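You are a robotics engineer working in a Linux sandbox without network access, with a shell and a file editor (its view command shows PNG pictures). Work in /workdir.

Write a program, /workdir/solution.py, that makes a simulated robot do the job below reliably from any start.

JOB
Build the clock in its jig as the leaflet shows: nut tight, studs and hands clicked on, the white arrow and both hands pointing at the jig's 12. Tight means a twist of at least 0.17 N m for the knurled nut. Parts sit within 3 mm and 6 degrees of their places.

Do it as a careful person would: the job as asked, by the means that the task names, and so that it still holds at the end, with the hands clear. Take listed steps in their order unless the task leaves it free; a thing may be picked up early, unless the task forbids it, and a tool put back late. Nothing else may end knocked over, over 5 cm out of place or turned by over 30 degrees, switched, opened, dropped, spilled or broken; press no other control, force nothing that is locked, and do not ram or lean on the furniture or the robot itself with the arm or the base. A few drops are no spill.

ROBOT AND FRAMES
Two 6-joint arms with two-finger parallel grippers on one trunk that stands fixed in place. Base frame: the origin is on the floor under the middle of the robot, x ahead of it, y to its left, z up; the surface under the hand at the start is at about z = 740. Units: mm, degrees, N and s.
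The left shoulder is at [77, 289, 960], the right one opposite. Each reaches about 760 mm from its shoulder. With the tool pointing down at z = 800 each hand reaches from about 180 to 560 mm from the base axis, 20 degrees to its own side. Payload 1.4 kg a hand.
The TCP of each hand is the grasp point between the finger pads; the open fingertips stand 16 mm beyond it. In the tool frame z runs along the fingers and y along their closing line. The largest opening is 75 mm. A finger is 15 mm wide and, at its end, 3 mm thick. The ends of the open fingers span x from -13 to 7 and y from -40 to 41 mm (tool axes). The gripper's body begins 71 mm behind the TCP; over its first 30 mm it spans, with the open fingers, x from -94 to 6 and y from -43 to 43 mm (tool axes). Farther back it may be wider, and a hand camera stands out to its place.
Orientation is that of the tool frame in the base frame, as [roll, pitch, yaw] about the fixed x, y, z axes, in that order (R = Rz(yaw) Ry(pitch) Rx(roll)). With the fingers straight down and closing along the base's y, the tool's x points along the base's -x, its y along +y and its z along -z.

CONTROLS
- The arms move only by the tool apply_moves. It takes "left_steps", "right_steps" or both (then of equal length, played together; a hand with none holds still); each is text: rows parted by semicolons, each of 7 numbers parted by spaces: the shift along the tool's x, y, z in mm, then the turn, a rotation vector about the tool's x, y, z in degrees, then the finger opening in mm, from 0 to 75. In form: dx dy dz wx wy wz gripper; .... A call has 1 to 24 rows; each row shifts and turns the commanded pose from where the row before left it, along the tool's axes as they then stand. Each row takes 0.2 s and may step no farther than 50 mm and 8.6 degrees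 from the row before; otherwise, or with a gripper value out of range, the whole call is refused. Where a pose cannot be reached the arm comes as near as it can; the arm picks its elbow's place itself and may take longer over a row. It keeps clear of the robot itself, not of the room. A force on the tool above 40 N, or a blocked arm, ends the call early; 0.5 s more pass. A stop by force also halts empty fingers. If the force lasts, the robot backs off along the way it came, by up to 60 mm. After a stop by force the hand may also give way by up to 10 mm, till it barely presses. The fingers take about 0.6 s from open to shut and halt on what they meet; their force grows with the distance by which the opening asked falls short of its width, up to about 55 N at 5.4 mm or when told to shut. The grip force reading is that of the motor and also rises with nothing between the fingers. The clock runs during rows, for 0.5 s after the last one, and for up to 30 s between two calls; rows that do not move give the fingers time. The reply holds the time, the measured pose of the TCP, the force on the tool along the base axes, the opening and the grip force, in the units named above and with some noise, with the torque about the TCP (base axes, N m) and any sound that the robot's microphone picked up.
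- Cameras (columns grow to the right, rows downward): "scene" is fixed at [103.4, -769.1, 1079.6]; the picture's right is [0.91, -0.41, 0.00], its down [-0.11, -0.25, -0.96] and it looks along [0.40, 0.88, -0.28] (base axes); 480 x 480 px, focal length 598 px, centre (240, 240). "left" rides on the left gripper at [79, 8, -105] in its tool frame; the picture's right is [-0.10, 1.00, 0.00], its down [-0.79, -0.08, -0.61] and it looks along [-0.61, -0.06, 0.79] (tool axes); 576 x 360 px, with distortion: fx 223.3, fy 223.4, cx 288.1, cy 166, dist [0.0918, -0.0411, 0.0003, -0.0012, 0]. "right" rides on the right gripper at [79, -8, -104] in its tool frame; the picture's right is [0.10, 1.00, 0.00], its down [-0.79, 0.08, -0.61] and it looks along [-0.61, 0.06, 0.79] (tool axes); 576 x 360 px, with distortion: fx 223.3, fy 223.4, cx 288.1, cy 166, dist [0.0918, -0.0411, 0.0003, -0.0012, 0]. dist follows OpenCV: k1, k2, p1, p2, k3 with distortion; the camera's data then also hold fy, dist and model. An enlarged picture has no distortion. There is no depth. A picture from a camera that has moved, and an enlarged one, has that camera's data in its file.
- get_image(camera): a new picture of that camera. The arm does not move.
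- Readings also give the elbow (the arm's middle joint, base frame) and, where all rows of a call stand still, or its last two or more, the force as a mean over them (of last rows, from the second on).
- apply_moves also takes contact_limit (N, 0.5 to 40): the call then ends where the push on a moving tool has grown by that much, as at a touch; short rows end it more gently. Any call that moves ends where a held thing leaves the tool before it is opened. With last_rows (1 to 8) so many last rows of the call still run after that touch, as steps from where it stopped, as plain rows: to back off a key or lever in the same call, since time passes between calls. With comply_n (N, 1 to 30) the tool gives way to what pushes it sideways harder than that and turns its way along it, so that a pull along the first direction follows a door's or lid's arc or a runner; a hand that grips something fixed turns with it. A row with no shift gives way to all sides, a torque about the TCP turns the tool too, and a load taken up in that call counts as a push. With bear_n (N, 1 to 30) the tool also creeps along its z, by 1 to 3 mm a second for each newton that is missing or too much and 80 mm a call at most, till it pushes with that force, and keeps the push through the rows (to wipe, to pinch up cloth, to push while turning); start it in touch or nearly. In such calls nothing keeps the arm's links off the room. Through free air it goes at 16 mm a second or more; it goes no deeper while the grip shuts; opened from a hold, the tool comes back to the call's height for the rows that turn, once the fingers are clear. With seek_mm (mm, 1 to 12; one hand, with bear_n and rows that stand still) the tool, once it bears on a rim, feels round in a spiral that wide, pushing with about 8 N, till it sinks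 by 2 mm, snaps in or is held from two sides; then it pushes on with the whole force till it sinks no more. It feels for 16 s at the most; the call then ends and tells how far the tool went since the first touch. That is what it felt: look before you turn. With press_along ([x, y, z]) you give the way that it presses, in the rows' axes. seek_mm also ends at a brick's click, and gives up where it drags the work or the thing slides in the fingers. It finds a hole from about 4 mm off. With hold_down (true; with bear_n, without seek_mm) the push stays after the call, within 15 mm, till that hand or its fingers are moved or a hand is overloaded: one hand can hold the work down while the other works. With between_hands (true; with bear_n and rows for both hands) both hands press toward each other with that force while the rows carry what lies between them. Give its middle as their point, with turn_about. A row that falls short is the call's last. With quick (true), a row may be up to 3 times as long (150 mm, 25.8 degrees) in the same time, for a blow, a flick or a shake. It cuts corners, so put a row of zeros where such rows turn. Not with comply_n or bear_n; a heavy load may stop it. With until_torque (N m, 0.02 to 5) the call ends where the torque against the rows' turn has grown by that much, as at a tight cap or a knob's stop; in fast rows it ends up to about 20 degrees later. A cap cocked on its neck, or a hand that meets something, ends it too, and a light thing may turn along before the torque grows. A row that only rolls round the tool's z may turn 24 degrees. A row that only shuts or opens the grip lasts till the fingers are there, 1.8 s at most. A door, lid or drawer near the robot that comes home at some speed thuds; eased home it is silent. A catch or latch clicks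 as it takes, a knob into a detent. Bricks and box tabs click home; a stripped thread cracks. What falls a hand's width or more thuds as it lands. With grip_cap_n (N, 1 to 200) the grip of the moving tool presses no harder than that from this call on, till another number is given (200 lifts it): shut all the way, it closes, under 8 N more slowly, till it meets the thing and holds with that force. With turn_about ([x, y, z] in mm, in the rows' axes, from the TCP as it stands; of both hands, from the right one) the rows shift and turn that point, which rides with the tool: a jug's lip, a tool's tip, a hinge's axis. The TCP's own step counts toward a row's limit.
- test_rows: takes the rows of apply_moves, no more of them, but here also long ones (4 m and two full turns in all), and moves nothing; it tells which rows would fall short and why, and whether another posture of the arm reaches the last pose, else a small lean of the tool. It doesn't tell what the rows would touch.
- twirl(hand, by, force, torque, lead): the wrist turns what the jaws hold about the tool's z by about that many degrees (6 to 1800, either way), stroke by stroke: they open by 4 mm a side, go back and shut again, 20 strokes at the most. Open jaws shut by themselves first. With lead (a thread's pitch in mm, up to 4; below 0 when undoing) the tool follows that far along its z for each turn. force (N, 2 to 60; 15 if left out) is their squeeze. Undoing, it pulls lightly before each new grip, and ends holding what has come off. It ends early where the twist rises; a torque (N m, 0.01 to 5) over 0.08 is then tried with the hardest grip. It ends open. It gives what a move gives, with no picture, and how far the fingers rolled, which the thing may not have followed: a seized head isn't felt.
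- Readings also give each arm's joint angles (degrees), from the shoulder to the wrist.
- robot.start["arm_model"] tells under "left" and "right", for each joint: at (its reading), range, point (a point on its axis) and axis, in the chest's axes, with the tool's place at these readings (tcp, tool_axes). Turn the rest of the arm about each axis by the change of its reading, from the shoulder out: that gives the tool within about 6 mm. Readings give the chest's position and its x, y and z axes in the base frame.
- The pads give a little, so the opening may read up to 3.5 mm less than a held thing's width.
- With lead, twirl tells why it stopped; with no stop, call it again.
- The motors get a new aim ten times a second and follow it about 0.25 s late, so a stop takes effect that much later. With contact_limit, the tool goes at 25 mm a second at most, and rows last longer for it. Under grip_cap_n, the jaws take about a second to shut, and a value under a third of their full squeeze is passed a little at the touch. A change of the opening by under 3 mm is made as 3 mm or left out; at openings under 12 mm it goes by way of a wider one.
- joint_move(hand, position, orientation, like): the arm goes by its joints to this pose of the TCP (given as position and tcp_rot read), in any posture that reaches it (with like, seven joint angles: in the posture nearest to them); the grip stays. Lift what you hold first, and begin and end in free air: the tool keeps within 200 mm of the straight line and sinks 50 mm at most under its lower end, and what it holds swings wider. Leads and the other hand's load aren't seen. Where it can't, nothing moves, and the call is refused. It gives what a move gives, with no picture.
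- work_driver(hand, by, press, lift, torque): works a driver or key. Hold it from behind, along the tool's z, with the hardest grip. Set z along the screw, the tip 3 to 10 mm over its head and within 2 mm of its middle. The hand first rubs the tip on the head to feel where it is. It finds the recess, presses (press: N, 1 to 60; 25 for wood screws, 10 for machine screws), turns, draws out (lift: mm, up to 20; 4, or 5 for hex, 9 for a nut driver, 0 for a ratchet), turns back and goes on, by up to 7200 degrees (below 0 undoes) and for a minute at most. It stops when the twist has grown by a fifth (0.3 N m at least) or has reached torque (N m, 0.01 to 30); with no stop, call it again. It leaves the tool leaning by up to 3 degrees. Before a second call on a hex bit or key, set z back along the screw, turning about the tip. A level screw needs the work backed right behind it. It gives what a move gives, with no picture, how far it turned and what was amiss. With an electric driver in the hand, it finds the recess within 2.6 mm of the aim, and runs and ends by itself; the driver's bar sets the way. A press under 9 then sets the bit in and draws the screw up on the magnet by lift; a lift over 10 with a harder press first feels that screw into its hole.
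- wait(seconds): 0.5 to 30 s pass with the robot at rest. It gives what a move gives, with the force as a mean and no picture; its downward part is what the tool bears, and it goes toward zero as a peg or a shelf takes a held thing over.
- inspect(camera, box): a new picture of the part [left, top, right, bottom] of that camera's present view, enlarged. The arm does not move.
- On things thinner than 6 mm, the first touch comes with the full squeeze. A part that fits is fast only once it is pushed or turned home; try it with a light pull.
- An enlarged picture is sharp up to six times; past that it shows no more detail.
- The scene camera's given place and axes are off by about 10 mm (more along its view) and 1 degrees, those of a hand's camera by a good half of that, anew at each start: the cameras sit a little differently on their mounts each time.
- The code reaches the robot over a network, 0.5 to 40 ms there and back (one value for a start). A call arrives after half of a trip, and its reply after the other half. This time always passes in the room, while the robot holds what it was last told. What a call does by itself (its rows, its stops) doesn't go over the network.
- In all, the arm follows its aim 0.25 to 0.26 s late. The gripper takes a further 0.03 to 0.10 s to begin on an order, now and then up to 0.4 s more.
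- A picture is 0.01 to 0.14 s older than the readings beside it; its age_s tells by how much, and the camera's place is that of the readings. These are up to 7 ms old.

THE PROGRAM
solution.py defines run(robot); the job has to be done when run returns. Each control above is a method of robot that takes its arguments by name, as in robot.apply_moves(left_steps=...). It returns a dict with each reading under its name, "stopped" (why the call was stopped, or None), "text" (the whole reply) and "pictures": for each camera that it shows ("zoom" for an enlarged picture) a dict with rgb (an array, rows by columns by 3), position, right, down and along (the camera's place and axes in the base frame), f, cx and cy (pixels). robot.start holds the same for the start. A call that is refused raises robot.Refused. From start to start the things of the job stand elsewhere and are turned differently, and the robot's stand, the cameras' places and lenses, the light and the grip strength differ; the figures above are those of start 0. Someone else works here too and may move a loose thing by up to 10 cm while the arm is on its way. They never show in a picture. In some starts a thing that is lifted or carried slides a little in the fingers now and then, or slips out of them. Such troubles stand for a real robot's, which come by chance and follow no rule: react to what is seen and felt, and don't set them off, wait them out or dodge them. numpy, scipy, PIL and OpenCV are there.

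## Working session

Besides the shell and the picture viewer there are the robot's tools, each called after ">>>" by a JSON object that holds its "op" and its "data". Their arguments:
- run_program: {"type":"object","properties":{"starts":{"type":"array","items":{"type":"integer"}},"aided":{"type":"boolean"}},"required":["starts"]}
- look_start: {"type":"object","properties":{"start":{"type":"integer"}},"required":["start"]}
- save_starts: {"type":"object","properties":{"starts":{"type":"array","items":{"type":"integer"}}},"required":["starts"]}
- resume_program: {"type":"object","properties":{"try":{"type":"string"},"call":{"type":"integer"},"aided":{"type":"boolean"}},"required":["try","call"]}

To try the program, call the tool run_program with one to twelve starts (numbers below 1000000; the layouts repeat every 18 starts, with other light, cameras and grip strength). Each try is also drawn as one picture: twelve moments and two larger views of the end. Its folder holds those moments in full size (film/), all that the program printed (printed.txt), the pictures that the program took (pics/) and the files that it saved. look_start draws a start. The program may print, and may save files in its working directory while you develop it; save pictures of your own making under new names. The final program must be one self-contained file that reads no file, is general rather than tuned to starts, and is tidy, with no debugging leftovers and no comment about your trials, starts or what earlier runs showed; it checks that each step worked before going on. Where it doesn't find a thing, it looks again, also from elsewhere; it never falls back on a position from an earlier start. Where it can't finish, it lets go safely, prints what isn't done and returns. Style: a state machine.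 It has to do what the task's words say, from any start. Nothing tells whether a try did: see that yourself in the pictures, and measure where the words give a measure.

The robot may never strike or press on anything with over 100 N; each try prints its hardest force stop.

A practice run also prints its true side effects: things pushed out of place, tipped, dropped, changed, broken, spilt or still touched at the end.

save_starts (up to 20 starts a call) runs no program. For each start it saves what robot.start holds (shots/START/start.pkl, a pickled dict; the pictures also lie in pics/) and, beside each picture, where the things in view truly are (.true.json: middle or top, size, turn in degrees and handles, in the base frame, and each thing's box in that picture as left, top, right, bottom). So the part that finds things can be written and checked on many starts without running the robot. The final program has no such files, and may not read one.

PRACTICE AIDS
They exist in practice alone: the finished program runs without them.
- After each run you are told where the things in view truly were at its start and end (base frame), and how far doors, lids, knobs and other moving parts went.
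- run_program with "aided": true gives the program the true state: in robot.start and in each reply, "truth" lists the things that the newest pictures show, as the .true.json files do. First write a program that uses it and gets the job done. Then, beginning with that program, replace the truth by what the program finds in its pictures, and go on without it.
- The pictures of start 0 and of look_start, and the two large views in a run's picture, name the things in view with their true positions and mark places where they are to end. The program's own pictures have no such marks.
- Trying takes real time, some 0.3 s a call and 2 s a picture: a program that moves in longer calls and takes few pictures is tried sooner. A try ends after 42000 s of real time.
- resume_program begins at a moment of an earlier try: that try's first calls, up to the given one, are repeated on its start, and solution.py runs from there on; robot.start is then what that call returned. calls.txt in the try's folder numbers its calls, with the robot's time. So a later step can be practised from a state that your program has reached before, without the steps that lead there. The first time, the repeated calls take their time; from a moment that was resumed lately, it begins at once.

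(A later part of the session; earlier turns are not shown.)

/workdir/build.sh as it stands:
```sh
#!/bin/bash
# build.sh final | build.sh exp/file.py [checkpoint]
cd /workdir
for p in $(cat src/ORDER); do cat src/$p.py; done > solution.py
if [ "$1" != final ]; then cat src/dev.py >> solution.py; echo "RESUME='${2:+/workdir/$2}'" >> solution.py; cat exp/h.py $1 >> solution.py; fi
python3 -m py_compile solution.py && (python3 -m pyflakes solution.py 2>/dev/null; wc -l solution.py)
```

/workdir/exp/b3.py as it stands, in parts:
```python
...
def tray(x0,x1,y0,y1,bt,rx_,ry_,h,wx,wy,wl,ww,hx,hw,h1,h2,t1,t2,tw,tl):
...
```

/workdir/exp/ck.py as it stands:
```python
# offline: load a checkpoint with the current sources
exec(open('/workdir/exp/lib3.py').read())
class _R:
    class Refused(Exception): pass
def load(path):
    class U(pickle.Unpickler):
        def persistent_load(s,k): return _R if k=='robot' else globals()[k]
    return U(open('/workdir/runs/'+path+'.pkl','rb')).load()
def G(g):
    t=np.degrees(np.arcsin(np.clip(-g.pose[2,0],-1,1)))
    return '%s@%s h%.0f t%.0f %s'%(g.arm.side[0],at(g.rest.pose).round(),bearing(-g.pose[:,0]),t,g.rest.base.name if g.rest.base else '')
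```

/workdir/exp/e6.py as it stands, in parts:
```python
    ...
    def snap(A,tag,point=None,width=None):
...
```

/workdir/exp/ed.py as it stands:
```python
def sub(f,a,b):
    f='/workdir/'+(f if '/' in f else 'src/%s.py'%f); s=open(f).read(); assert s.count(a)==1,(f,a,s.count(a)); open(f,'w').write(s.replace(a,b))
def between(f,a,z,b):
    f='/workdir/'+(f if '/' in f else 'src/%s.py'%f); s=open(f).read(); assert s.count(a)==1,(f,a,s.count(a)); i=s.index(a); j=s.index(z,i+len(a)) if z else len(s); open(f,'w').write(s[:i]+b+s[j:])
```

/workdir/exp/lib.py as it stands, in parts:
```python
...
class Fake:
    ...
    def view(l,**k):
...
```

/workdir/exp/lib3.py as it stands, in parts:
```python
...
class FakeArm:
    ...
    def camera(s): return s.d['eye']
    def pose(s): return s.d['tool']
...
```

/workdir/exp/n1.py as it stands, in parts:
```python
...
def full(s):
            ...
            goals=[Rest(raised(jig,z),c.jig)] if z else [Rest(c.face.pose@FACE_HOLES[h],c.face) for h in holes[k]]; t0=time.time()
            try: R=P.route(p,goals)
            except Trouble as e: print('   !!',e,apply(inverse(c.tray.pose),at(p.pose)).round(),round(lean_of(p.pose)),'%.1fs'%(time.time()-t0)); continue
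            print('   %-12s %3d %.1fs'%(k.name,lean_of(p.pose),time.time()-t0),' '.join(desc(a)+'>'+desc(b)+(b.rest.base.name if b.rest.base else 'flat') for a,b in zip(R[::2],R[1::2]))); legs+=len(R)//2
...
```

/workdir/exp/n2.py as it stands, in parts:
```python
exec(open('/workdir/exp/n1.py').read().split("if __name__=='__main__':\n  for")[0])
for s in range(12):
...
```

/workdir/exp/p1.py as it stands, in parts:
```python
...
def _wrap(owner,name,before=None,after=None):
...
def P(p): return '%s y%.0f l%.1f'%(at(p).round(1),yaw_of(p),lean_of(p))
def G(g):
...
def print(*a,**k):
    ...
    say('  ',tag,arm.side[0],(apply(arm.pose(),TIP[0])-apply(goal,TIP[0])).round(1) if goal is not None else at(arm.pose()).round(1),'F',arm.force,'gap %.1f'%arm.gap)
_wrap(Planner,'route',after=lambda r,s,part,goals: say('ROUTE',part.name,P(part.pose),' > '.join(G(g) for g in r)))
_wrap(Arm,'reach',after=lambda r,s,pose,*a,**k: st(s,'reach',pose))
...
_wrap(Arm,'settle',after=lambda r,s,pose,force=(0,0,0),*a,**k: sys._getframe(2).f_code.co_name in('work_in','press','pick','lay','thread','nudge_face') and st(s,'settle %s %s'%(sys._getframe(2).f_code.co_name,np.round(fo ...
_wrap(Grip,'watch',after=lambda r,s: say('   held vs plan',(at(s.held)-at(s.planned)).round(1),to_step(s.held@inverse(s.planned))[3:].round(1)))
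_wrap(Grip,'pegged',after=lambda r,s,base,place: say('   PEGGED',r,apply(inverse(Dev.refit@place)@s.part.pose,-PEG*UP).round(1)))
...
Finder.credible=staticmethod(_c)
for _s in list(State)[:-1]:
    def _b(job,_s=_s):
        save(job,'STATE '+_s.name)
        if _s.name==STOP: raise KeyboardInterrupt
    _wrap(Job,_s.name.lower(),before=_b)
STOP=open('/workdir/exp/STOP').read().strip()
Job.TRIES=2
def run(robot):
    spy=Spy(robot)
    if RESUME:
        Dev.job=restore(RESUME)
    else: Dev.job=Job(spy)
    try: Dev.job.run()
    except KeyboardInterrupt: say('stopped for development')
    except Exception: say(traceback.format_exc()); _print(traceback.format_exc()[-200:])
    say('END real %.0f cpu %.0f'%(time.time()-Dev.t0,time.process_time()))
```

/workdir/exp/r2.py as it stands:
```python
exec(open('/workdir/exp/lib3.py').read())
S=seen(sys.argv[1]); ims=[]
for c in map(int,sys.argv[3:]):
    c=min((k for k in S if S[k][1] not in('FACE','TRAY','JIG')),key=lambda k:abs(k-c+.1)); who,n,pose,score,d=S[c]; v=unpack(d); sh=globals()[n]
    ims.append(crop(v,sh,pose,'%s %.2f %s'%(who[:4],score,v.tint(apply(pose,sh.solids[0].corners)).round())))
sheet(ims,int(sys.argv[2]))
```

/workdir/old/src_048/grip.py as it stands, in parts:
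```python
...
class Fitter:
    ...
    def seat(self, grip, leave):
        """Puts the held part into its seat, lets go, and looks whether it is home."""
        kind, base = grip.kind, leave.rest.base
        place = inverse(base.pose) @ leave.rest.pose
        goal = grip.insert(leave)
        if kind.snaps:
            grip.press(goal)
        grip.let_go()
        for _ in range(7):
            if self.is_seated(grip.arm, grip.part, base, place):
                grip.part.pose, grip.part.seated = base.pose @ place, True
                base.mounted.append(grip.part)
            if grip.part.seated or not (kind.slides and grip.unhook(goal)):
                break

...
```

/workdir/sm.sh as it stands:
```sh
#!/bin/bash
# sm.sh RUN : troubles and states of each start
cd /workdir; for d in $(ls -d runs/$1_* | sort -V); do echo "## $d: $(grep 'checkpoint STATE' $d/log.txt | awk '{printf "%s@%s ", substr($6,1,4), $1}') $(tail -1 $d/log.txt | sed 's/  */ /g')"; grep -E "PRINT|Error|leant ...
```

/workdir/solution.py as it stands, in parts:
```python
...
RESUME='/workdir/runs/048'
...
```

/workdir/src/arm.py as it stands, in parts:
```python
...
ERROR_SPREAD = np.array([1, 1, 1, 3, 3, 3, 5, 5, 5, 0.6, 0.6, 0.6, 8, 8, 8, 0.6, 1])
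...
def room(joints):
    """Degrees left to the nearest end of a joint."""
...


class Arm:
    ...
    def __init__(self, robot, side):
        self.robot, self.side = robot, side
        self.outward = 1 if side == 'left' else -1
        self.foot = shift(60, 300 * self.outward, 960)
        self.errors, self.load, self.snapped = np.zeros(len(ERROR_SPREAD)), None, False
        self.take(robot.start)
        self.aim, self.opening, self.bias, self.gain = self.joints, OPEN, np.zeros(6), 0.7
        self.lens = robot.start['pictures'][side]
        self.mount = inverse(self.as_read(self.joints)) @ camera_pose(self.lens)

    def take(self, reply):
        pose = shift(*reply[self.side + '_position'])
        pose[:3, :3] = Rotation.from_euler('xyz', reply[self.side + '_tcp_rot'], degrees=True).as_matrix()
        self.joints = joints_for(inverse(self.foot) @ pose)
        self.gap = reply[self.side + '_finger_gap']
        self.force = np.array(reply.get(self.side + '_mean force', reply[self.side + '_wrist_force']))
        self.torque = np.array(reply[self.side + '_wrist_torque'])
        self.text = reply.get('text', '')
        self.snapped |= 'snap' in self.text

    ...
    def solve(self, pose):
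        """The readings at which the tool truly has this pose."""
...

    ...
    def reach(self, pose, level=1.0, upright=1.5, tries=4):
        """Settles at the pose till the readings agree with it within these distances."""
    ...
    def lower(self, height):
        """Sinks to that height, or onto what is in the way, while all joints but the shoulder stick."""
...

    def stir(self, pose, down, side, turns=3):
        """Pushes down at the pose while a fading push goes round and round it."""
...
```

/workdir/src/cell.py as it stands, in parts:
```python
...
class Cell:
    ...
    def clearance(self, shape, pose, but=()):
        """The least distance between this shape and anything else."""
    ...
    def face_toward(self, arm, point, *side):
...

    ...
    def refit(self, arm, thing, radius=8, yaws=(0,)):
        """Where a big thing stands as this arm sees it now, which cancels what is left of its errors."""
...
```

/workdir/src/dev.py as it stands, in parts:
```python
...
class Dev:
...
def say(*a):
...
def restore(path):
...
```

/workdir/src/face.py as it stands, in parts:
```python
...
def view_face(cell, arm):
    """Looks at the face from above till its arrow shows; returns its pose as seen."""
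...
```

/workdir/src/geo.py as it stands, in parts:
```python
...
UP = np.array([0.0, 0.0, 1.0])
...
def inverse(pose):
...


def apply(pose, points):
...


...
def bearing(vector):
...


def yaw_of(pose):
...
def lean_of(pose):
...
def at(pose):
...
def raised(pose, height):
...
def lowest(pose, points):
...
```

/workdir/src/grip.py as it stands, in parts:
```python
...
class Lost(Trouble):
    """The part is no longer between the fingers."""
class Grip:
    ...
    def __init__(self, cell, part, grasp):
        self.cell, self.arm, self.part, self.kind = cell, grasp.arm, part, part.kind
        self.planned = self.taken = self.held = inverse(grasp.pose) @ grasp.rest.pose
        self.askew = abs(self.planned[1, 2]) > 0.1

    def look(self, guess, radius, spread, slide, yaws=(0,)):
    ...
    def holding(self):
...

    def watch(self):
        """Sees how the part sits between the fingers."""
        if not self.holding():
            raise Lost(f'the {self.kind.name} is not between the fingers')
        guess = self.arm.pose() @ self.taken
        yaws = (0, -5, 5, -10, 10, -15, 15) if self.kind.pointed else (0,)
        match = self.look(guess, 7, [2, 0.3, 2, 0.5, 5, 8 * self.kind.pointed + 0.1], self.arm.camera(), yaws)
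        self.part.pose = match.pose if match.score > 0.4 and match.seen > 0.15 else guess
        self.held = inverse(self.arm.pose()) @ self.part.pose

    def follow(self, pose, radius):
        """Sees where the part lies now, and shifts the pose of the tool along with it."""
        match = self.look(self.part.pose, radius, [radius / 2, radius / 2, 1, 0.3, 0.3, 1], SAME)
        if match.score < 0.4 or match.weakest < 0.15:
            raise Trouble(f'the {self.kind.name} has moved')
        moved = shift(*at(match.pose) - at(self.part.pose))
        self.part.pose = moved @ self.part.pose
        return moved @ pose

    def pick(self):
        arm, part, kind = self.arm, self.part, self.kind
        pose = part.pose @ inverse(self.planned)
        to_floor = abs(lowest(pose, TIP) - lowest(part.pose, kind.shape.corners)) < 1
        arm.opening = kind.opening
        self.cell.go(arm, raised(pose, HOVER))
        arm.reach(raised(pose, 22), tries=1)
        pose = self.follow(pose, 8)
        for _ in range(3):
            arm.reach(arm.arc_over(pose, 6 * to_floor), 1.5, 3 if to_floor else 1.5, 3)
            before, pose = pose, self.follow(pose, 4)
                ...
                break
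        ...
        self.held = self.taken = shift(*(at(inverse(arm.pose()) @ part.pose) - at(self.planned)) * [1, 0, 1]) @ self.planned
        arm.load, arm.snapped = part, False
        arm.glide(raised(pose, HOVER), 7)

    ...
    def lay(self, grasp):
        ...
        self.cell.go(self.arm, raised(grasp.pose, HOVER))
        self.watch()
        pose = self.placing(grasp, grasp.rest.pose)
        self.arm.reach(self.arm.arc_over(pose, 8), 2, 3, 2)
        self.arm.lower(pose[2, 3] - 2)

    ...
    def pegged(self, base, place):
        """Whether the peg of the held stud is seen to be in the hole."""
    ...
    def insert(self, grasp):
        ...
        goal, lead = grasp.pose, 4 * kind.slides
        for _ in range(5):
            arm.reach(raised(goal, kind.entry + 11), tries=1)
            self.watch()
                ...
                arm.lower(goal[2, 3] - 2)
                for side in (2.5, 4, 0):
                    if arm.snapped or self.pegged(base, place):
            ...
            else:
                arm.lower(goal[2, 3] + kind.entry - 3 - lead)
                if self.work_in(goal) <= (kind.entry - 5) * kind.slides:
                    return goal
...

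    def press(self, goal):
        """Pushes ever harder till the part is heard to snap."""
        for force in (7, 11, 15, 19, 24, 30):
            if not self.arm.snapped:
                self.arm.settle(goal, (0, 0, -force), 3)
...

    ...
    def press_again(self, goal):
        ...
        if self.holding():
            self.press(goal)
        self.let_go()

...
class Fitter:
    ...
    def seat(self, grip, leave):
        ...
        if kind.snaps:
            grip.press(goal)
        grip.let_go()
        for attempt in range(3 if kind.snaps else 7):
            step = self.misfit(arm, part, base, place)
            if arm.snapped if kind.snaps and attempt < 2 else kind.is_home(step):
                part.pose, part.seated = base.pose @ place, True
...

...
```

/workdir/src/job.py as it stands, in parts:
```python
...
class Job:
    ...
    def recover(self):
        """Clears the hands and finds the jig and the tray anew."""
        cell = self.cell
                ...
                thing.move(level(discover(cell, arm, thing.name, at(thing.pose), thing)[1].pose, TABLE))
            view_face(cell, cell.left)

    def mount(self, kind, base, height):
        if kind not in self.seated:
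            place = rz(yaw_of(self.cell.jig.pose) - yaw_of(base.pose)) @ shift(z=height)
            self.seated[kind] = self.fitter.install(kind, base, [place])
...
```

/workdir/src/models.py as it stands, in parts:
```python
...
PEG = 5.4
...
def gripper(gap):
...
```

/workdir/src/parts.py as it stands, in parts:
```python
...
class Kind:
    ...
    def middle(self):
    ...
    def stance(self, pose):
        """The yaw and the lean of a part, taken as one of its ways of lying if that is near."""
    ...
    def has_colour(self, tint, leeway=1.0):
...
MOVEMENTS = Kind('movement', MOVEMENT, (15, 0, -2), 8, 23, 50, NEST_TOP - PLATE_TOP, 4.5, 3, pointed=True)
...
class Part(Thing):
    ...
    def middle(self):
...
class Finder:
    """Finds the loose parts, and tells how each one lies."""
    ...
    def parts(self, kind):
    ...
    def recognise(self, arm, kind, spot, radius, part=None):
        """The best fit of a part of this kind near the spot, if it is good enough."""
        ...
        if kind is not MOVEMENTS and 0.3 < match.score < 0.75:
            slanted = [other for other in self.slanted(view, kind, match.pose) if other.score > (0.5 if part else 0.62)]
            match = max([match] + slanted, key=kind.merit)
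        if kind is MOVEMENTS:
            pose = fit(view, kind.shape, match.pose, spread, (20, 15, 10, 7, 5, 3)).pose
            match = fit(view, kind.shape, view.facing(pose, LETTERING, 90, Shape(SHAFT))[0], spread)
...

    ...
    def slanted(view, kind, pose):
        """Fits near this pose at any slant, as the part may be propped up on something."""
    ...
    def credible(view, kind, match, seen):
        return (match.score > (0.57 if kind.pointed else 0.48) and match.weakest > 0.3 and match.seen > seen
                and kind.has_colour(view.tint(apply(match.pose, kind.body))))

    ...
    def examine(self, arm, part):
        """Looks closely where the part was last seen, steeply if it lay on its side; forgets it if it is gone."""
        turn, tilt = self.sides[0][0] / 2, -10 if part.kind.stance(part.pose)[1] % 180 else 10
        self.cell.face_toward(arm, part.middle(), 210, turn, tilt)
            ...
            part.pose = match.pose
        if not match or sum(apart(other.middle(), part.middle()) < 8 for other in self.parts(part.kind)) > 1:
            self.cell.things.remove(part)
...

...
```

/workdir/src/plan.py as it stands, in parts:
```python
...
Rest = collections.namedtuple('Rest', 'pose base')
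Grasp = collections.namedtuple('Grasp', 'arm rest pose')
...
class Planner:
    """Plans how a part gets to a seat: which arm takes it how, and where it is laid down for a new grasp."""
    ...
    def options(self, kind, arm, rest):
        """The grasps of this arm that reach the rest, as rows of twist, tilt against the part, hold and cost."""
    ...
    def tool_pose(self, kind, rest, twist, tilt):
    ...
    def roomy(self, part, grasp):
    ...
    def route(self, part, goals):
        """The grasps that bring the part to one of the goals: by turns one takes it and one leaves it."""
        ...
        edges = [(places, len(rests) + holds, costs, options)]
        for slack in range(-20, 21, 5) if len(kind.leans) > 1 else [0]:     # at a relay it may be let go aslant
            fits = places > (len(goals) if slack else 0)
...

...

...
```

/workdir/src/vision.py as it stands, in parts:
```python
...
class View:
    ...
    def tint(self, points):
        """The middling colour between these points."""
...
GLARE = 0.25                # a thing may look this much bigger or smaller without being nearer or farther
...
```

View /workdir/view/a.png

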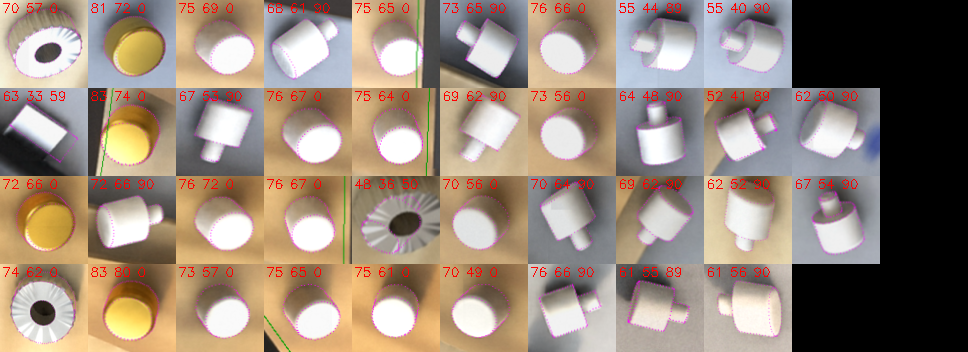

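```bash
cd /workdir && python3 - <<'E'
exec(open('exp/ed.py').read())
between('parts',"            slanted = [other for other","        if kind is MOVEMENTS:\n            pose = fit","            match = max(match, *self.slanted(view, kind, match.pose), key=kind.merit)\n")
between('parts',"        return (match.score > (0.57","                and kind.has_colour(view.tint(apply(match.pose","""        odd = 0.12 * (kind.stance(match.pose)[1] % 90 > 0)
        return (match.score > (0.57 if kind.pointed else 0.47) + odd and match.weakest > 0.28 + odd and match.seen > seen
""")
between('parts',"        turn, tilt = self.sides[0][0] / 2","        if not match or sum(","""        for turn, tilt in ((0, -10 if part.kind.stance(part.pose)[1] % 180 else 10), (50 * arm.outward, 15)):
            self.cell.face_toward(arm, part.middle(), 210, turn + self.sides[0][0] / 2, tilt)
            if match := self.recognise(arm, part.kind, part.middle(), 18, part):
                part.pose = match.pose
                break
""")
# snaps
sub('arm',"self.errors, self.load, self.snapped = np.zeros(len(ERROR_SPREAD)), None, False","self.errors, self.load, self.snaps = np.zeros(len(ERROR_SPREAD)), None, 0")
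sub('arm',"self.snapped |= 'snap' in self.text","self.snaps += self.text.count('snap') - self.text.count('pop')")
sub('grip',"arm.load, arm.snapped = part, False","arm.load = part")
sub('grip',"        self.askew = abs(self.planned[1, 2]) > 0.1\n","""        self.askew, self.snaps = abs(self.planned[1, 2]) > 0.1, self.arm.snaps

    def snapped(self):
        return self.arm.snaps > self.snaps
""")
s=open('src/grip.py').read().replace('self.arm.snapped','self.snapped()').replace('if arm.snapped if kind','if grip.snapped() if kind').replace('arm.snapped','self.snapped()'); open('src/grip.py','w').write(s)
between('grip','    def watch(self):','    def follow','''    def watch(self, radius=6):
        """Sees how the part sits between the fingers."""
        if not self.holding():
            raise Lost(f'the {self.kind.name} is not between the fingers')
        guess = self.arm.pose() @ (self.taken if radius > 3 else self.held)
        yaws = (0, -5, 5, -10, 10, -15, 15) if self.kind.pointed else (0,)
        match = self.look(guess, radius, [2, 0.5, 2, 0.5, 3, 8 * self.kind.pointed + 0.1], self.arm.camera(), yaws)
        self.part.pose = match.pose if match.score > 0.4 and match.seen > 0.15 else guess
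        self.held = inverse(self.arm.pose()) @ self.part.pose

''')
sub('grip',"        self.watch()\n        stud = inverse(self.cell.refit(self.arm, base) @ place) @ self.part.pose\n        foot = apply(stud, -PEG * UP)\n        return np.hypot(*foot[:2]) < 2 and (foot[2] < -3 or lowest(stud, self.kind.body) < 1.5)",
"        self.watch(2)\n        foot = apply(inverse(self.cell.refit(self.arm, base) @ place) @ self.part.pose, -PEG * UP)\n        return np.hypot(*foot[:2]) < min(3, -1.6 * (foot[2] + 2))")
between('grip',"                for side in (2.5, 4, 0):","            else:\n                arm.lower(goal[2, 3] + kind.entry","""                if not self.pegged(base, place):
                    arm.stir(raised(goal, 2), 2, 2.5)
                if self.snapped() or self.pegged(base, place):
                    return goal
""")
sub('grip',"        for _ in range(5):\n            arm.reach(raised(goal, kind.entry + 11)","        for _ in range(7):\n            arm.reach(raised(goal, kind.entry + 11)")
sub('grip',"""    def press(self, goal):
        \"\"\"Pushes ever harder till the part is heard to snap.\"\"\"
        for force in (7, 11, 15, 19, 24, 30):""","""    def press(self, goal, most):
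        \"\"\"Pushes ever harder till the part is heard to snap.\"\"\"
        for force in range(7, most + 1, 4):""")
sub('grip',"            self.press(goal)\n","            self.press(goal, 31)\n")
sub('grip',"grip.press(goal)\n","grip.press(goal, 23)\n")
sub('job',"""            view_face(cell, cell.left)

    def mount(""","""            view_face(cell, cell.left)
            cell.things = [thing for thing in cell.things if not isinstance(thing, Part) or thing.seated]
            self.parts()

    def mount(""")
sub('job',"Clears the hands and finds the jig and the tray anew.","Clears the hands and finds everything anew.")
sub('exp/p1.py',"        Dev.job=restore(RESUME)\n","        Dev.job=restore(RESUME)\n        for a in Dev.job.cell.arms: a.snaps=getattr(a,'snaps',0)\n")
sub('exp/p1.py',"_wrap(Grip,'watch',after=lambda r,s:","_wrap(Grip,'watch',after=lambda r,s,*a:")
sub('exp/p1.py',"_wrap(Planner,'route',after=lambda r,s,part,goals: say('ROUTE',part.name,P(part.pose),' > '.join(G(g) for g in r)))","_wrap(Planner,'route',after=lambda r,s,part,goals: say('plan',part.name,at(part.pose).round(1),'y%.0f l%.0f'%part.kind.stance(part.pose),' > '.join(G(g) for g in r)))\n_wrap(Fitter,'transfer',before=lambda s,part,a,b: say('LEG',part.name,'l%.0f'%lean_of(part.pose),G(a),'>',G(b)))")
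E
./build.sh exp/p1.py runs/050; grep -n "checkpoint" runs/050_start0/log.txt | tail -4
```

```text
2153 solution.py
429:1378  2251 == checkpoint install hour stud real 1191 cpu 42
497:1546  2483 == checkpoint install hour stud real 1539 cpu 72
507:1715  2638 == checkpoint STATE HOUR_STUDS real 1686 cpu 102
508:1715  2638 == checkpoint install hour stud real 1686 cpu 102
```

```bash
cd /workdir && python3 - <<'E'
exec(open('exp/ed.py').read())
sub('exp/n1.py',"""            try: R=P.route(p,goals)
            except Trouble as e: print('   !!',e,""","""            R=P.route(p,goals)
            if not R: print('   !!',k.name,""")
sub('exp/p1.py',"        if _s.name==STOP: raise KeyboardInterrupt\n","        if _s.name==STOP: raise KeyboardInterrupt\n    if _s.name in SKIP: setattr(Job,_s.name.lower(),lambda job:None)\n")
sub('exp/p1.py',"for _s in list(State)[:-1]:","SKIP=open('/workdir/exp/SKIP').read().split()\nfor _s in list(State)[:-1]:")
E
echo > exp/SKIP
cat > exp/n3.py <<'E'
exec(open('/workdir/exp/n1.py').read().split("if __name__=='__main__':\n  for s in map")[0])
for s in (9,10):
  c=full(s); pl=Planner(c); p=Finder(c).parts(MOVEMENTS)[0]
  print(s,at(p.pose),yaw_of(p.pose),lean_of(p.pose),bearing(p.pose[:,2]),'leaflet',at(c.leaflet.pose),yaw_of(c.leaflet.pose),'rel',apply(inverse(c.leaflet.pose),at(p.pose)),'tray rel',apply(inverse(c.tray.pose),at(p.pose)))
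  rest=Rest(p.pose,None)
  for a in c.arms:
    o=pl.options(p.kind,a,rest); ok=[(int(r[0]),int(r[1])) for r in o if pl.roomy(p,Grasp(a,rest,pl.tool_pose(p.kind,rest,r[0],r[1])))]
    print(len(o),len(ok),ok[:10])
    if not ok:
      for r in o[::max(1,len(o)//10)]:
        T=pl.tool_pose(p.kind,rest,r[0],r[1]); print(r,room(a.solve(T)).round(),room(a.solve(raised(T,35))).round(),[(t.name,round(c.clearance(gripper(22),raised(T,2.5),[x for x in c.things if x is not t]))) for t in (c.leaflet,c.tray,c.jig)])
E
python3 exp/n3.py
```

```text
9 [670.57 -10.97 746.04] -171.1687526000599 10.247794888417022 0.9228800724453909 leaflet [773.98 261.87 740.  ] -5.761328060190423 rel [ -75.5  -281.84    6.04] tray rel [248.39  32.97   6.04]
16 3 [(130, 60), (140, 60), (150, 60)]
19 3 [(180, 60), (190, 60), (200, 60)]
10 [650.5   -8.   742.55] 112.33648846078526 12.168255574052482 -1.0811112862140515 leaflet [761.53 231.34 740.  ] -10.30229294955584 rel [ -66.43 -255.33    2.55] tray rel [244.04  78.97   2.55]
24 2 [(230, 60), (240, 60)]
28 9 [(250, 60), (260, 55), (260, 60), (270, 55), (270, 60), (280, 55), (280, 60), (290, 60), (300, 60)]
```

```bash
cd /workdir && python3 - <<'E'
exec(open('exp/ed.py').read())
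sub('plan',"range(-20, 21, 5) if len(kind.leans) > 1 else [0]:     #","range(-20, 21, 5) if len(kind.leans) > 1 else (0, 10):  #")
E
(timeout 560 python3 exp/n1.py 9 1 2 3 4 5 > /tmp/a.txt &  timeout 560 python3 exp/n1.py 10 6 7 8 0 11 > /tmp/b.txt; wait); grep -hE "start|legs|!!|movement|hand|Error" /tmp/a.txt /tmp/b.txt | cut -c1-150
```

```text
start 9 dist 470
   movement      10 0.5s L(-20,51)>L(0,50)flat L(90,10)>L(-84,10)jig
   hour hand      0 0.5s R(119,10)>R(150,10)flat L(-110,10)>L(-104,10)jig
   minute hand    0 0.4s R(109,10)>R(140,10)flat L(-110,10)>L(-104,10)jig
   legs 29
start 1 dist 402
   movement       0 0.3s L(-98,20)>L(89,20)jig
   hour hand     18 0.5s L(-60,17)>L(-60,35)jig
   minute hand    0 0.4s L(-63,25)>L(-60,25)jig
   legs 21
start 2 dist 567
   movement       1 0.3s R(15,39)>R(69,40)flat L(-120,25)>L(0,25)jig
   !! nut [165. -25.  19.] 86 0.2s
   hour hand      0 0.4s R(70,15)>R(39,15)flat L(-30,30)>L(0,30)jig
   minute hand    0 0.4s R(100,10)>R(69,10)flat L(-30,30)>L(0,30)jig
   legs 30
start 3 dist 484
   movement       9 0.4s R(-2,17)>R(70,15)flat L(-70,15)>L(43,15)jig
   hour hand      0 0.5s R(-89,10)>R(59,10)flat L(-40,10)>L(-16,10)jig
   minute hand    0 0.5s R(-99,10)>R(50,10)flat L(-40,10)>L(-16,10)jig
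   legs 27
start 4 dist 379
   movement       2 0.3s R(11,37)>R(52,35)jig
   hour hand      0 0.5s R(119,10)>R(0,10)flat L(19,10)>L(-27,10)jig
   minute hand    0 0.4s R(109,10)>R(-10,10)flat L(19,10)>L(-27,10)jig
   legs 26
start 5 dist 549
   movement       2 0.3s R(-14,32)>R(59,35)flat L(-40,20)>L(-9,20)jig
   hour hand      0 0.5s R(89,15)>R(59,15)flat L(-30,25)>L(0,25)jig
   minute hand    0 0.4s R(109,10)>R(80,10)flat L(-30,25)>L(0,25)jig
   legs 32
start 10 dist 518
   movement      12 0.5s R(32,45)>R(39,45)flat L(-10,15)>L(-32,15)jig
   hour hand      0 0.5s R(-79,15)>R(39,15)flat L(-10,15)>L(-32,15)jig
   minute hand    0 0.4s R(109,10)>R(140,10)flat L(-90,15)>L(-22,15)jig
   legs 29
start 6 dist 501
   hour hand      0 0.4s R(111,10)>R(110,10)flat L(-90,15)>L(-91,15)jig
   minute hand    0 0.4s R(110,10)>R(110,10)flat L(-80,15)>L(-81,15)jig
   legs 22
start 7 dist 504
   movement       2 0.4s R(15,38)>R(70,40)flat L(-100,10)>L(50,10)jig
   hour hand      0 0.5s R(119,10)>R(120,10)flat L(-80,15)>L(-79,15)jig
   minute hand    0 0.4s R(110,10)>R(110,10)flat L(-80,15)>L(-79,15)jig
   legs 25
start 8 dist 375
   movement       2 0.3s L(-90,12)>L(62,10)jig
   hour hand      0 0.4s L(-81,20)>L(2,20)jig
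   minute hand    0 0.3s L(-81,30)>L(2,30)jig
   legs 21
start 0 dist 468
   movement      11 0.4s R(-75,-2)>R(90,10)flat L(-50,35)>L(-19,35)jig
   hour hand      0 0.4s R(109,10)>R(110,10)flat L(-120,10)>L(-119,10)jig
   minute hand    0 0.5s R(-90,10)>R(0,10)flat L(-30,10)>L(-119,10)jig
   legs 32
start 11 dist 372
   movement       0 0.3s L(11,14)>L(-69,15)jig
   hour hand      0 0.4s R(71,25)>R(70,25)jig
   minute hand    0 0.4s R(71,25)>R(70,25)jig
   legs 24
```

```bash
cd /workdir && echo "QUARTER_STUDS HOUR_STUDS" > exp/SKIP; ./build.sh exp/p1.py
```

```text
2155 solution.py
```

>>> {"op": "run_program", "data": {"starts": [1,2,6,8,9,10]}}

```text
start 1: the program ran to its end; ended at 1408 s after 1207 calls; force stops 0; side effects: none; picture: runs/051_start1/film.png
truly, at the start (base frame, mm): clock jig middle [468.0, 240.0, 764.0], turned -90.0 degrees; clock movement middle [483.0, -4.0, 777.0], turned 82.0 degrees; rubber gasket middle [339.0, -152.0, 759.0], turned -93.0 degrees; poured clock face middle [382.0, 568.0, 782.0], turned -63.0 degrees; brass washer middle [274.0, -149.0, 758.0], turned -93.0 degrees; knurled nut middle [494.0, -60.0, 754.0], turned -93.0 degrees; quarter stud middle [225.0, 30.0, 748.0], turned -152.0 degrees; hour stud middle [308.0, -7.0, 759.0], turned -93.0 degrees; hour stud middle [377.0, -73.0, 755.0], turned -114.0 degrees; quarter stud middle [260.0, -92.0, 759.0], turned -93.0 degrees; hour stud middle [406.0, 101.0, 746.0], turned 48.0 degrees; hour stud middle [264.0, -5.0, 759.0], turned -93.0 degrees; quarter stud middle [306.0, -51.0, 759.0], turned -93.0 degrees; hour stud middle [348.0, -97.0, 759.0], turned -93.0 degrees; hour stud middle [265.0, 215.0, 746.0], turned -177.0 degrees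; quarter stud middle [386.0, -25.0, 757.0], turned -42.0 degrees
truly, at the end (base frame, mm): clock jig middle [467.0, 240.0, 764.0], turned -90.0 degrees; clock movement middle [465.0, 239.0, 790.0], turned -90.0 degrees; rubber gasket middle [457.0, 239.0, 780.0], turned -57.0 degrees; poured clock face middle [457.0, 240.0, 785.0], turned -99.0 degrees; brass washer middle [458.0, 240.0, 789.0], turned -146.0 degrees; knurled nut middle [457.0, 239.0, 795.0], turned -100.0 degrees; quarter stud middle [225.0, 30.0, 748.0], turned -152.0 degrees; hour stud middle [308.0, -3.0, 759.0], turned -94.0 degrees; hour stud middle [375.0, -71.0, 755.0], turned -117.0 degrees; quarter stud middle [258.0, -88.0, 759.0], turned -94.0 degrees; hour stud middle [406.0, 101.0, 746.0], turned 48.0 degrees; hour stud middle [264.0, 0.0, 759.0], turned -94.0 degrees; quarter stud middle [305.0, -47.0, 759.0], turned -94.0 degrees; hour stud middle [346.0, -94.0, 759.0], turned -94.0 degrees; hour stud middle [265.0, 215.0, 746.0], turned -177.0 degrees; quarter stud middle [385.0, -23.0, 757.0], turned -44.0 degrees

start 2: the program ran to its end; ended at 1691 s after 1188 calls; force stops 2, the hardest at 40 N; side effects: none; picture: runs/051_start2/film.png
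truly, at the start (base frame, mm): clock jig middle [618.0, 190.0, 764.0], turned -90.0 degrees; clock movement middle [643.0, -68.0, 777.0], turned 95.0 degrees; rubber gasket middle [501.0, -222.0, 759.0], turned -89.0 degrees; poured clock face middle [565.0, 448.0, 782.0], turned -63.0 degrees; brass washer middle [436.0, -224.0, 758.0], turned -89.0 degrees; knurled nut middle [618.0, -127.0, 754.0], turned -92.0 degrees; quarter stud middle [384.0, 54.0, 748.0], turned 173.0 degrees; hour stud middle [460.0, -79.0, 759.0], turned -89.0 degrees; hour stud middle [541.0, -120.0, 755.0], turned -26.0 degrees; quarter stud middle [376.0, -180.0, 748.0], turned 94.0 degrees; hour stud middle [577.0, 53.0, 746.0], turned 90.0 degrees; hour stud middle [378.0, -85.0, 746.0], turned 168.0 degrees; quarter stud middle [461.0, -123.0, 759.0], turned -89.0 degrees; hour stud middle [506.0, -166.0, 759.0], turned -89.0 degrees; hour stud middle [532.0, 40.0, 746.0], turned 98.0 degrees; quarter stud middle [504.0, -78.0, 759.0], turned -89.0 degrees
truly, at the end (base frame, mm): clock jig middle [618.0, 190.0, 764.0], turned -90.0 degrees; clock movement middle [615.0, 191.0, 790.0], turned -90.0 degrees; rubber gasket middle [607.0, 191.0, 780.0], turned -45.0 degrees; poured clock face middle [606.0, 191.0, 785.0], turned -98.0 degrees; brass washer middle [607.0, 192.0, 789.0], turned -172.0 degrees; knurled nut middle [607.0, 191.0, 795.0], turned -96.0 degrees; quarter stud middle [384.0, 54.0, 748.0], turned 173.0 degrees; hour stud middle [460.0, -79.0, 759.0], turned -89.0 degrees; hour stud middle [542.0, -118.0, 755.0], turned 57.0 degrees; quarter stud middle [376.0, -180.0, 748.0], turned 94.0 degrees; hour stud middle [577.0, 53.0, 746.0], turned 90.0 degrees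; hour stud middle [378.0, -85.0, 746.0], turned 168.0 degrees; quarter stud middle [461.0, -123.0, 759.0], turned -89.0 degrees; hour stud middle [506.0, -166.0, 759.0], turned -89.0 degrees; hour stud middle [532.0, 40.0, 746.0], turned 98.0 degrees; quarter stud middle [504.0, -78.0, 759.0], turned -89.0 degrees

start 6: the program ran to its end; ended at 1307 s after 1003 calls; force stops 0; side effects: none; picture: runs/051_start6/film.png
truly, at the start (base frame, mm): clock jig middle [544.0, 144.0, 764.0], turned -92.0 degrees; clock movement middle [594.0, -334.0, 768.0], turned 103.0 degrees; rubber gasket middle [415.0, -212.0, 759.0], turned -89.0 degrees; poured clock face middle [437.0, 551.0, 782.0], turned -55.0 degrees; brass washer middle [350.0, -213.0, 758.0], turned -89.0 degrees; knurled nut middle [515.0, -126.0, 754.0], turned 57.0 degrees; quarter stud middle [294.0, 81.0, 748.0], turned 30.0 degrees; hour stud middle [375.0, -69.0, 759.0], turned -89.0 degrees; hour stud middle [420.0, -112.0, 759.0], turned -89.0 degrees; quarter stud middle [333.0, -157.0, 759.0], turned -89.0 degrees; hour stud middle [276.0, -53.0, 746.0], turned 41.0 degrees; quarter stud middle [376.0, -113.0, 759.0], turned -89.0 degrees; hour stud middle [421.0, -156.0, 759.0], turned -89.0 degrees; hour stud middle [375.0, -25.0, 759.0], turned -89.0 degrees; quarter stud middle [419.0, -68.0, 759.0], turned -89.0 degrees; hour stud middle [269.0, -126.0, 746.0], turned 2.0 degrees
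truly, at the end (base frame, mm): clock jig middle [542.0, 143.0, 764.0], turned -92.0 degrees; clock movement middle [540.0, 143.0, 790.0], turned -92.0 degrees; rubber gasket middle [532.0, 144.0, 780.0], turned -57.0 degrees; poured clock face middle [532.0, 144.0, 785.0], turned -93.0 degrees; brass washer middle [531.0, 143.0, 789.0], turned -50.0 degrees; knurled nut middle [532.0, 143.0, 795.0], turned 52.0 degrees; quarter stud middle [294.0, 81.0, 748.0], turned 30.0 degrees; hour stud middle [376.0, -70.0, 759.0], turned -89.0 degrees; hour stud middle [420.0, -113.0, 759.0], turned -89.0 degrees; quarter stud middle [333.0, -158.0, 759.0], turned -89.0 degrees; hour stud middle [468.0, -36.0, 755.0], turned 60.0 degrees; hour stud middle [276.0, -53.0, 746.0], turned 41.0 degrees; quarter stud middle [376.0, -114.0, 759.0], turned -89.0 degrees; hour stud middle [421.0, -157.0, 759.0], turned -89.0 degrees; hour stud middle [375.0, -26.0, 759.0], turned -89.0 degrees; quarter stud middle [420.0, -69.0, 759.0], turned -89.0 degrees

start 8: the program ran to its end; ended at 1127 s after 889 calls; force stops 0; side effects: none; picture: runs/051_start8/film.png
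truly, at the start (base frame, mm): clock jig middle [432.0, 262.0, 764.0], turned -8.0 degrees; clock movement middle [488.0, 43.0, 777.0], turned -161.0 degrees; rubber gasket middle [360.0, -147.0, 759.0], turned -91.0 degrees; poured clock face middle [429.0, 561.0, 782.0], turned -71.0 degrees; brass washer middle [295.0, -145.0, 758.0], turned -91.0 degrees; knurled nut middle [512.0, -50.0, 754.0], turned -91.0 degrees; quarter stud middle [255.0, 89.0, 748.0], turned -144.0 degrees; hour stud middle [325.0, -2.0, 759.0], turned -91.0 degrees; hour stud middle [368.0, -47.0, 759.0], turned -91.0 degrees; quarter stud middle [222.0, -91.0, 748.0], turned 146.0 degrees; hour stud middle [429.0, 94.0, 748.0], turned 95.0 degrees; hour stud middle [209.0, 41.0, 746.0], turned 78.0 degrees; quarter stud middle [324.0, -46.0, 759.0], turned -91.0 degrees; hour stud middle [383.0, -119.0, 755.0], turned -178.0 degrees; hour stud middle [325.0, 42.0, 759.0], turned -91.0 degrees; quarter stud middle [412.0, -31.0, 757.0], turned -42.0 degrees
truly, at the end (base frame, mm): clock jig middle [431.0, 262.0, 764.0], turned -8.0 degrees; clock movement middle [430.0, 259.0, 790.0], turned -8.0 degrees; rubber gasket middle [429.0, 251.0, 780.0], turned -48.0 degrees; poured clock face middle [430.0, 252.0, 785.0], turned -11.0 degrees; brass washer middle [430.0, 252.0, 789.0], turned -74.0 degrees; knurled nut middle [429.0, 251.0, 795.0], turned -72.0 degrees; quarter stud middle [255.0, 89.0, 748.0], turned -144.0 degrees; hour stud middle [324.0, -2.0, 759.0], turned -91.0 degrees; hour stud middle [368.0, -47.0, 759.0], turned -91.0 degrees; quarter stud middle [222.0, -91.0, 748.0], turned 146.0 degrees; hour stud middle [429.0, 94.0, 748.0], turned 95.0 degrees;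 hour stud middle [209.0, 41.0, 746.0], turned 78.0 degrees; quarter stud middle [324.0, -46.0, 759.0], turned -91.0 degrees; hour stud middle [383.0, -119.0, 755.0], turned -178.0 degrees; hour stud middle [325.0, 42.0, 759.0], turned -91.0 degrees; quarter stud middle [412.0, -31.0, 757.0], turned -42.0 degrees

start 9: the program ran to its end; ended at 1831 s after 1263 calls; force stops 0; side effects: none; picture: runs/051_start9/film.png
truly, at the start (base frame, mm): clock jig middle [525.0, 245.0, 764.0], turned -54.0 degrees; clock movement middle [662.0, -6.0, 774.0], turned 99.0 degrees; rubber gasket middle [453.0, -160.0, 759.0], turned -90.0 degrees; poured clock face middle [515.0, 573.0, 782.0], turned -66.0 degrees; brass washer middle [388.0, -160.0, 758.0], turned -90.0 degrees; knurled nut middle [573.0, -56.0, 754.0], turned -42.0 degrees; quarter stud middle [322.0, 50.0, 748.0], turned 104.0 degrees; hour stud middle [415.0, -16.0, 759.0], turned -90.0 degrees; hour stud middle [504.0, -66.0, 755.0], turned 178.0 degrees; quarter stud middle [311.0, -87.0, 748.0], turned -147.0 degrees; hour stud middle [509.0, 75.0, 746.0], turned -61.0 degrees; hour stud middle [334.0, -1.0, 746.0], turned -148.0 degrees; quarter stud middle [415.0, -60.0, 759.0], turned -90.0 degrees; hour stud middle [459.0, -104.0, 759.0], turned -90.0 degrees; hour stud middle [430.0, 73.0, 746.0], turned -58.0 degrees; quarter stud middle [508.0, -24.0, 757.0], turned -134.0 degrees
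truly, at the end (base frame, mm): clock jig middle [525.0, 245.0, 764.0], turned -54.0 degrees; clock movement middle [525.0, 243.0, 790.0], turned -54.0 degrees; rubber gasket middle [518.0, 238.0, 780.0], turned -34.0 degrees; poured clock face middle [519.0, 239.0, 785.0], turned -54.0 degrees; brass washer middle [518.0, 239.0, 789.0], turned -74.0 degrees; knurled nut middle [518.0, 239.0, 795.0], turned -30.0 degrees; quarter stud middle [322.0, 50.0, 748.0], turned 104.0 degrees; hour stud middle [415.0, -16.0, 759.0], turned -90.0 degrees; hour stud middle [504.0, -68.0, 755.0], turned -97.0 degrees; quarter stud middle [311.0, -87.0, 748.0], turned -147.0 degrees; hour stud middle [509.0, 75.0, 746.0], turned -61.0 degrees; hour stud middle [334.0, -1.0, 746.0], turned -148.0 degrees; quarter stud middle [415.0, -60.0, 759.0], turned -90.0 degrees; hour stud middle [459.0, -104.0, 759.0], turned -90.0 degrees; hour stud middle [430.0, 73.0, 746.0], turned -58.0 degrees; quarter stud middle [508.0, -24.0, 757.0], turned -134.0 degrees

start 10: the program ran to its end; ended at 1780 s after 1455 calls; force stops 0; side effects: none; picture: runs/051_start10/film.png
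truly, at the start (base frame, mm): clock jig middle [573.0, 199.0, 764.0], turned 8.0 degrees; clock movement middle [656.0, -8.0, 775.0], turned 23.0 degrees; rubber gasket middle [453.0, -210.0, 759.0], turned -90.0 degrees; poured clock face middle [515.0, 531.0, 782.0], turned -61.0 degrees; brass washer middle [388.0, -210.0, 758.0], turned -90.0 degrees; knurled nut middle [603.0, -110.0, 754.0], turned -90.0 degrees; quarter stud middle [355.0, 72.0, 748.0], turned 134.0 degrees; hour stud middle [415.0, -66.0, 759.0], turned -90.0 degrees; hour stud middle [495.0, -121.0, 755.0], turned -103.0 degrees; quarter stud middle [371.0, -154.0, 759.0], turned -90.0 degrees; hour stud middle [412.0, 67.0, 746.0], turned -7.0 degrees; hour stud middle [318.0, -64.0, 746.0], turned -126.0 degrees; quarter stud middle [415.0, -110.0, 759.0], turned -90.0 degrees; hour stud middle [459.0, -154.0, 759.0], turned -90.0 degrees; hour stud middle [419.0, 7.0, 755.0], turned 90.0 degrees; quarter stud middle [486.0, -78.0, 757.0], turned -110.0 degrees
truly, at the end (base frame, mm): clock jig middle [572.0, 199.0, 764.0], turned 8.0 degrees; clock movement middle [573.0, 197.0, 790.0], turned 8.0 degrees; rubber gasket middle [574.0, 188.0, 780.0], turned -49.0 degrees; poured clock face middle [575.0, 189.0, 785.0], turned 0.0 degrees; brass washer middle [575.0, 189.0, 789.0], turned 77.0 degrees; knurled nut middle [574.0, 189.0, 795.0], turned -93.0 degrees; quarter stud middle [355.0, 72.0, 748.0], turned 134.0 degrees; hour stud middle [415.0, -66.0, 759.0], turned -90.0 degrees; hour stud middle [495.0, -121.0, 755.0], turned -103.0 degrees; quarter stud middle [371.0, -154.0, 759.0], turned -90.0 degrees; hour stud middle [412.0, 67.0, 746.0], turned -7.0 degrees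; hour stud middle [318.0, -64.0, 746.0], turned -126.0 degrees; quarter stud middle [415.0, -110.0, 759.0], turned -90.0 degrees; hour stud middle [459.0, -154.0, 759.0], turned -90.0 degrees; hour stud middle [419.0, 7.0, 755.0], turned 90.0 degrees; quarter stud middle [486.0, -78.0, 757.0], turned -110.0 degrees
```

```bash
cd /workdir; W=150 N=14 ./sm.sh 051 | grep -v "PRINT washer\|PRINT nut"
```

```text
## runs/051_start1: SURV@0 PART@91 MOVE@244 GASK@284 FACE@311 ARRO@355 WASH@374 NUT@401 TIGH@426 PART@531 TIGH@664 QUAR@688 HOUR@688 HOUR@688 PART@898 HOUR@1089  1207 1408 END real 1555 cpu 240
 508 804 >> apply_moves stopped in row 14 (left hand): the held thing left the tool; the commanded pose is now the measured one
 509 805 PRINT TIGHTEN: the left arm was stopped: stopped in row 14 (left hand): the held thing left the tool; the commanded pose is now the measured 
 671 944 >> apply_moves stopped in row 8 (left hand): the torque grew by the amount asked; the commanded pose is now the measured one
 677 954 >> apply_moves stopped in row 4 (left hand): the torque grew by the amount asked; the commanded pose is now the measured one
 876 1150 PRINT HOUR_HAND: no loose hour hand is to be seen.
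1199 1395 PRINT HOUR_HAND: no loose hour hand is to be seen.
1207 1408 PRINT Not done: the hour hand is not clicked on; the minute hand is not clicked on; the finished clock has not passed its check.
## runs/051_start2: SURV@0 PART@89 MOVE@217 GASK@266 FACE@321 ARRO@373 WASH@415 NUT@468 TIGH@536 PART@666 TIGH@780 QUAR@830 HOUR@830 HOUR@830 MINU@885 CHEC@959 PART@1019 CHEC@1168  1188 1691 END real 1744 cpu 175
 503 728 >> apply_moves stops so far: 1, the hardest at 40 N | stopped in row 6 (left hand): the force on the tool passed its limit at 40 N (the readi
 504 729 PRINT Trying again: the left arm was stopped: stopped in row 6 (left hand): the force on the tool passed its limit at 40 N (the readings are 
 634 1040 >> apply_moves stops so far: 2, the hardest at 40 N | stopped in row 1 (left hand): the force on the tool passed its limit at 40 N (the read
 635 1040 PRINT TIGHTEN: the left arm was stopped: stopped in row 1 (left hand): the force on the tool passed its limit at 40 N (the readings are from
 805 1226 >> apply_moves stops so far: 2, the hardest at 40 N | stopped in row 14 (left hand): the torque grew by the amount asked; the commanded pose
 811 1237 >> apply_moves stops so far: 2, the hardest at 40 N | stopped in row 3 (left hand): the torque grew by the amount asked; the commanded pose 
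 896 1383 PRINT Trying again: the minute hand has moved.
 980 1527 PRINT CHECK: the arrow does not point at the jig's 12.
1180 1678 PRINT CHECK: the arrow does not point at the jig's 12.
1188 1691 PRINT Not done: the finished clock has not passed its check.
## runs/051_start6: SURV@0 PART@90 MOVE@326 GASK@378 FACE@411 ARRO@453 WASH@516 NUT@609 TIGH@636 PART@753 TIGH@984  1003 1307 END real 1489 cpu 187
 528 666 PRINT Trying again: the fingers missed the washer.
 723 1099 >> apply_moves stopped in row 19 (left hand): the torque grew by the amount asked; the commanded pose is now the measured one
 730 1113 >> apply_moves stopped in row 4 (left hand): the held thing left the tool; the commanded pose is now the measured one
 731 1114 PRINT TIGHTEN: the left arm was stopped: stopped in row 4 (left hand): the held thing left the tool; the commanded pose is now the measured 
 993 1293 >> apply_moves stopped in row 8 (left hand): the held thing left the tool; the commanded pose is now the measured one
 994 1293 PRINT TIGHTEN: the left arm was stopped: stopped in row 8 (left hand): the held thing left the tool; the commanded pose is now the measured 
1003 1307 PRINT Not done: the nut is not tight; not all quarter studs are clicked on; not all hour studs are clicked on; the hour hand is not clicked 
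## runs/051_start8: SURV@0 PART@89 MOVE@316 GASK@343 FACE@371 ARRO@415 WASH@465 NUT@492 TIGH@517 PART@626 TIGH@780 QUAR@804 HOUR@804 HOUR@804 MINU@837 CHEC@868   889 1127 END real 1294 cpu 150
 596 837 >> apply_moves stopped in row 5 (left hand): the torque grew by the amount asked; the commanded pose is now the measured one
 603 850 >> apply_moves stopped in row 8 (left hand): the held thing left the tool; the commanded pose is now the measured one
 604 851 PRINT TIGHTEN: the left arm was stopped: stopped in row 8 (left hand): the held thing left the tool; the commanded pose is now the measured o
 787 985 >> apply_moves stopped in row 4 (left hand): the torque grew by the amount asked; the commanded pose is now the measured one
 793 995 >> apply_moves stopped in row 5 (left hand): the torque grew by the amount asked; the commanded pose is now the measured one
 879 1116 PRINT hour hand [-0.01 0. -0.63 -0. -0. 0.15]
 881 1116 PRINT minute hand [-0.05 -0.01 -1.11 -0. -0. 1.65]
 889 1127 PRINT The clock is built.
## runs/051_start9: SURV@0 PART@88 MOVE@241 GASK@316 FACE@352 ARRO@403 WASH@471 NUT@498 TIGH@558 QUAR@662 HOUR@662 HOUR@662 MINU@724 PART@1022 MINU@1201  1263 1831 END real 1895 cpu 177
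 508 694 PRINT Trying again: the nut has moved.
 640 1002 >> apply_moves stopped in row 8 (left hand): the torque grew by the amount asked; the commanded pose is now the measured one
 647 1014 >> apply_moves stopped in row 4 (left hand): the torque grew by the amount asked; the commanded pose is now the measured one
 800 1288 PRINT Trying again: the fingers missed the minute hand.
 845 1362 PRINT Trying again: the minute hand has moved.
 996 1602 PRINT MINUTE_HAND: no loose minute hand is to be seen.
1255 1821 PRINT MINUTE_HAND: no loose minute hand is to be seen.
1263 1831 PRINT Not done: the minute hand is not clicked on; the finished clock has not passed its check.
## runs/051_start10: SURV@0 PART@90 MOVE@304 GASK@370 FACE@423 ARRO@471 WASH@536 NUT@568 TIGH@618 PART@744 TIGH@868 QUAR@894 HOUR@894 HOUR@894 PART@1135 HOUR@1307  1455 1780 END real 1941 cpu 302
 710 1099 >> apply_moves stopped in row 3 (left hand): the torque grew by the amount asked; the commanded pose is now the measured one
 717 1109 >> apply_moves stopped in row 3 (left hand): the torque grew by the amount asked; the commanded pose is now the measured one
 722 1113 PRINT TIGHTEN: the face is not where it was.
 877 1239 >> apply_moves stopped in row 4 (left hand): the torque grew by the amount asked; the commanded pose is now the measured one
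 883 1248 >> apply_moves stopped in row 5 (left hand): the torque grew by the amount asked; the commanded pose is now the measured one
1113 1500 PRINT HOUR_HAND: no loose hour hand is to be seen.
1447 1766 PRINT HOUR_HAND: no loose hour hand is to be seen.
1455 1780 PRINT Not done: the hour hand is not clicked on; the minute hand is not clicked on; the finished clock has not passed its check.
```

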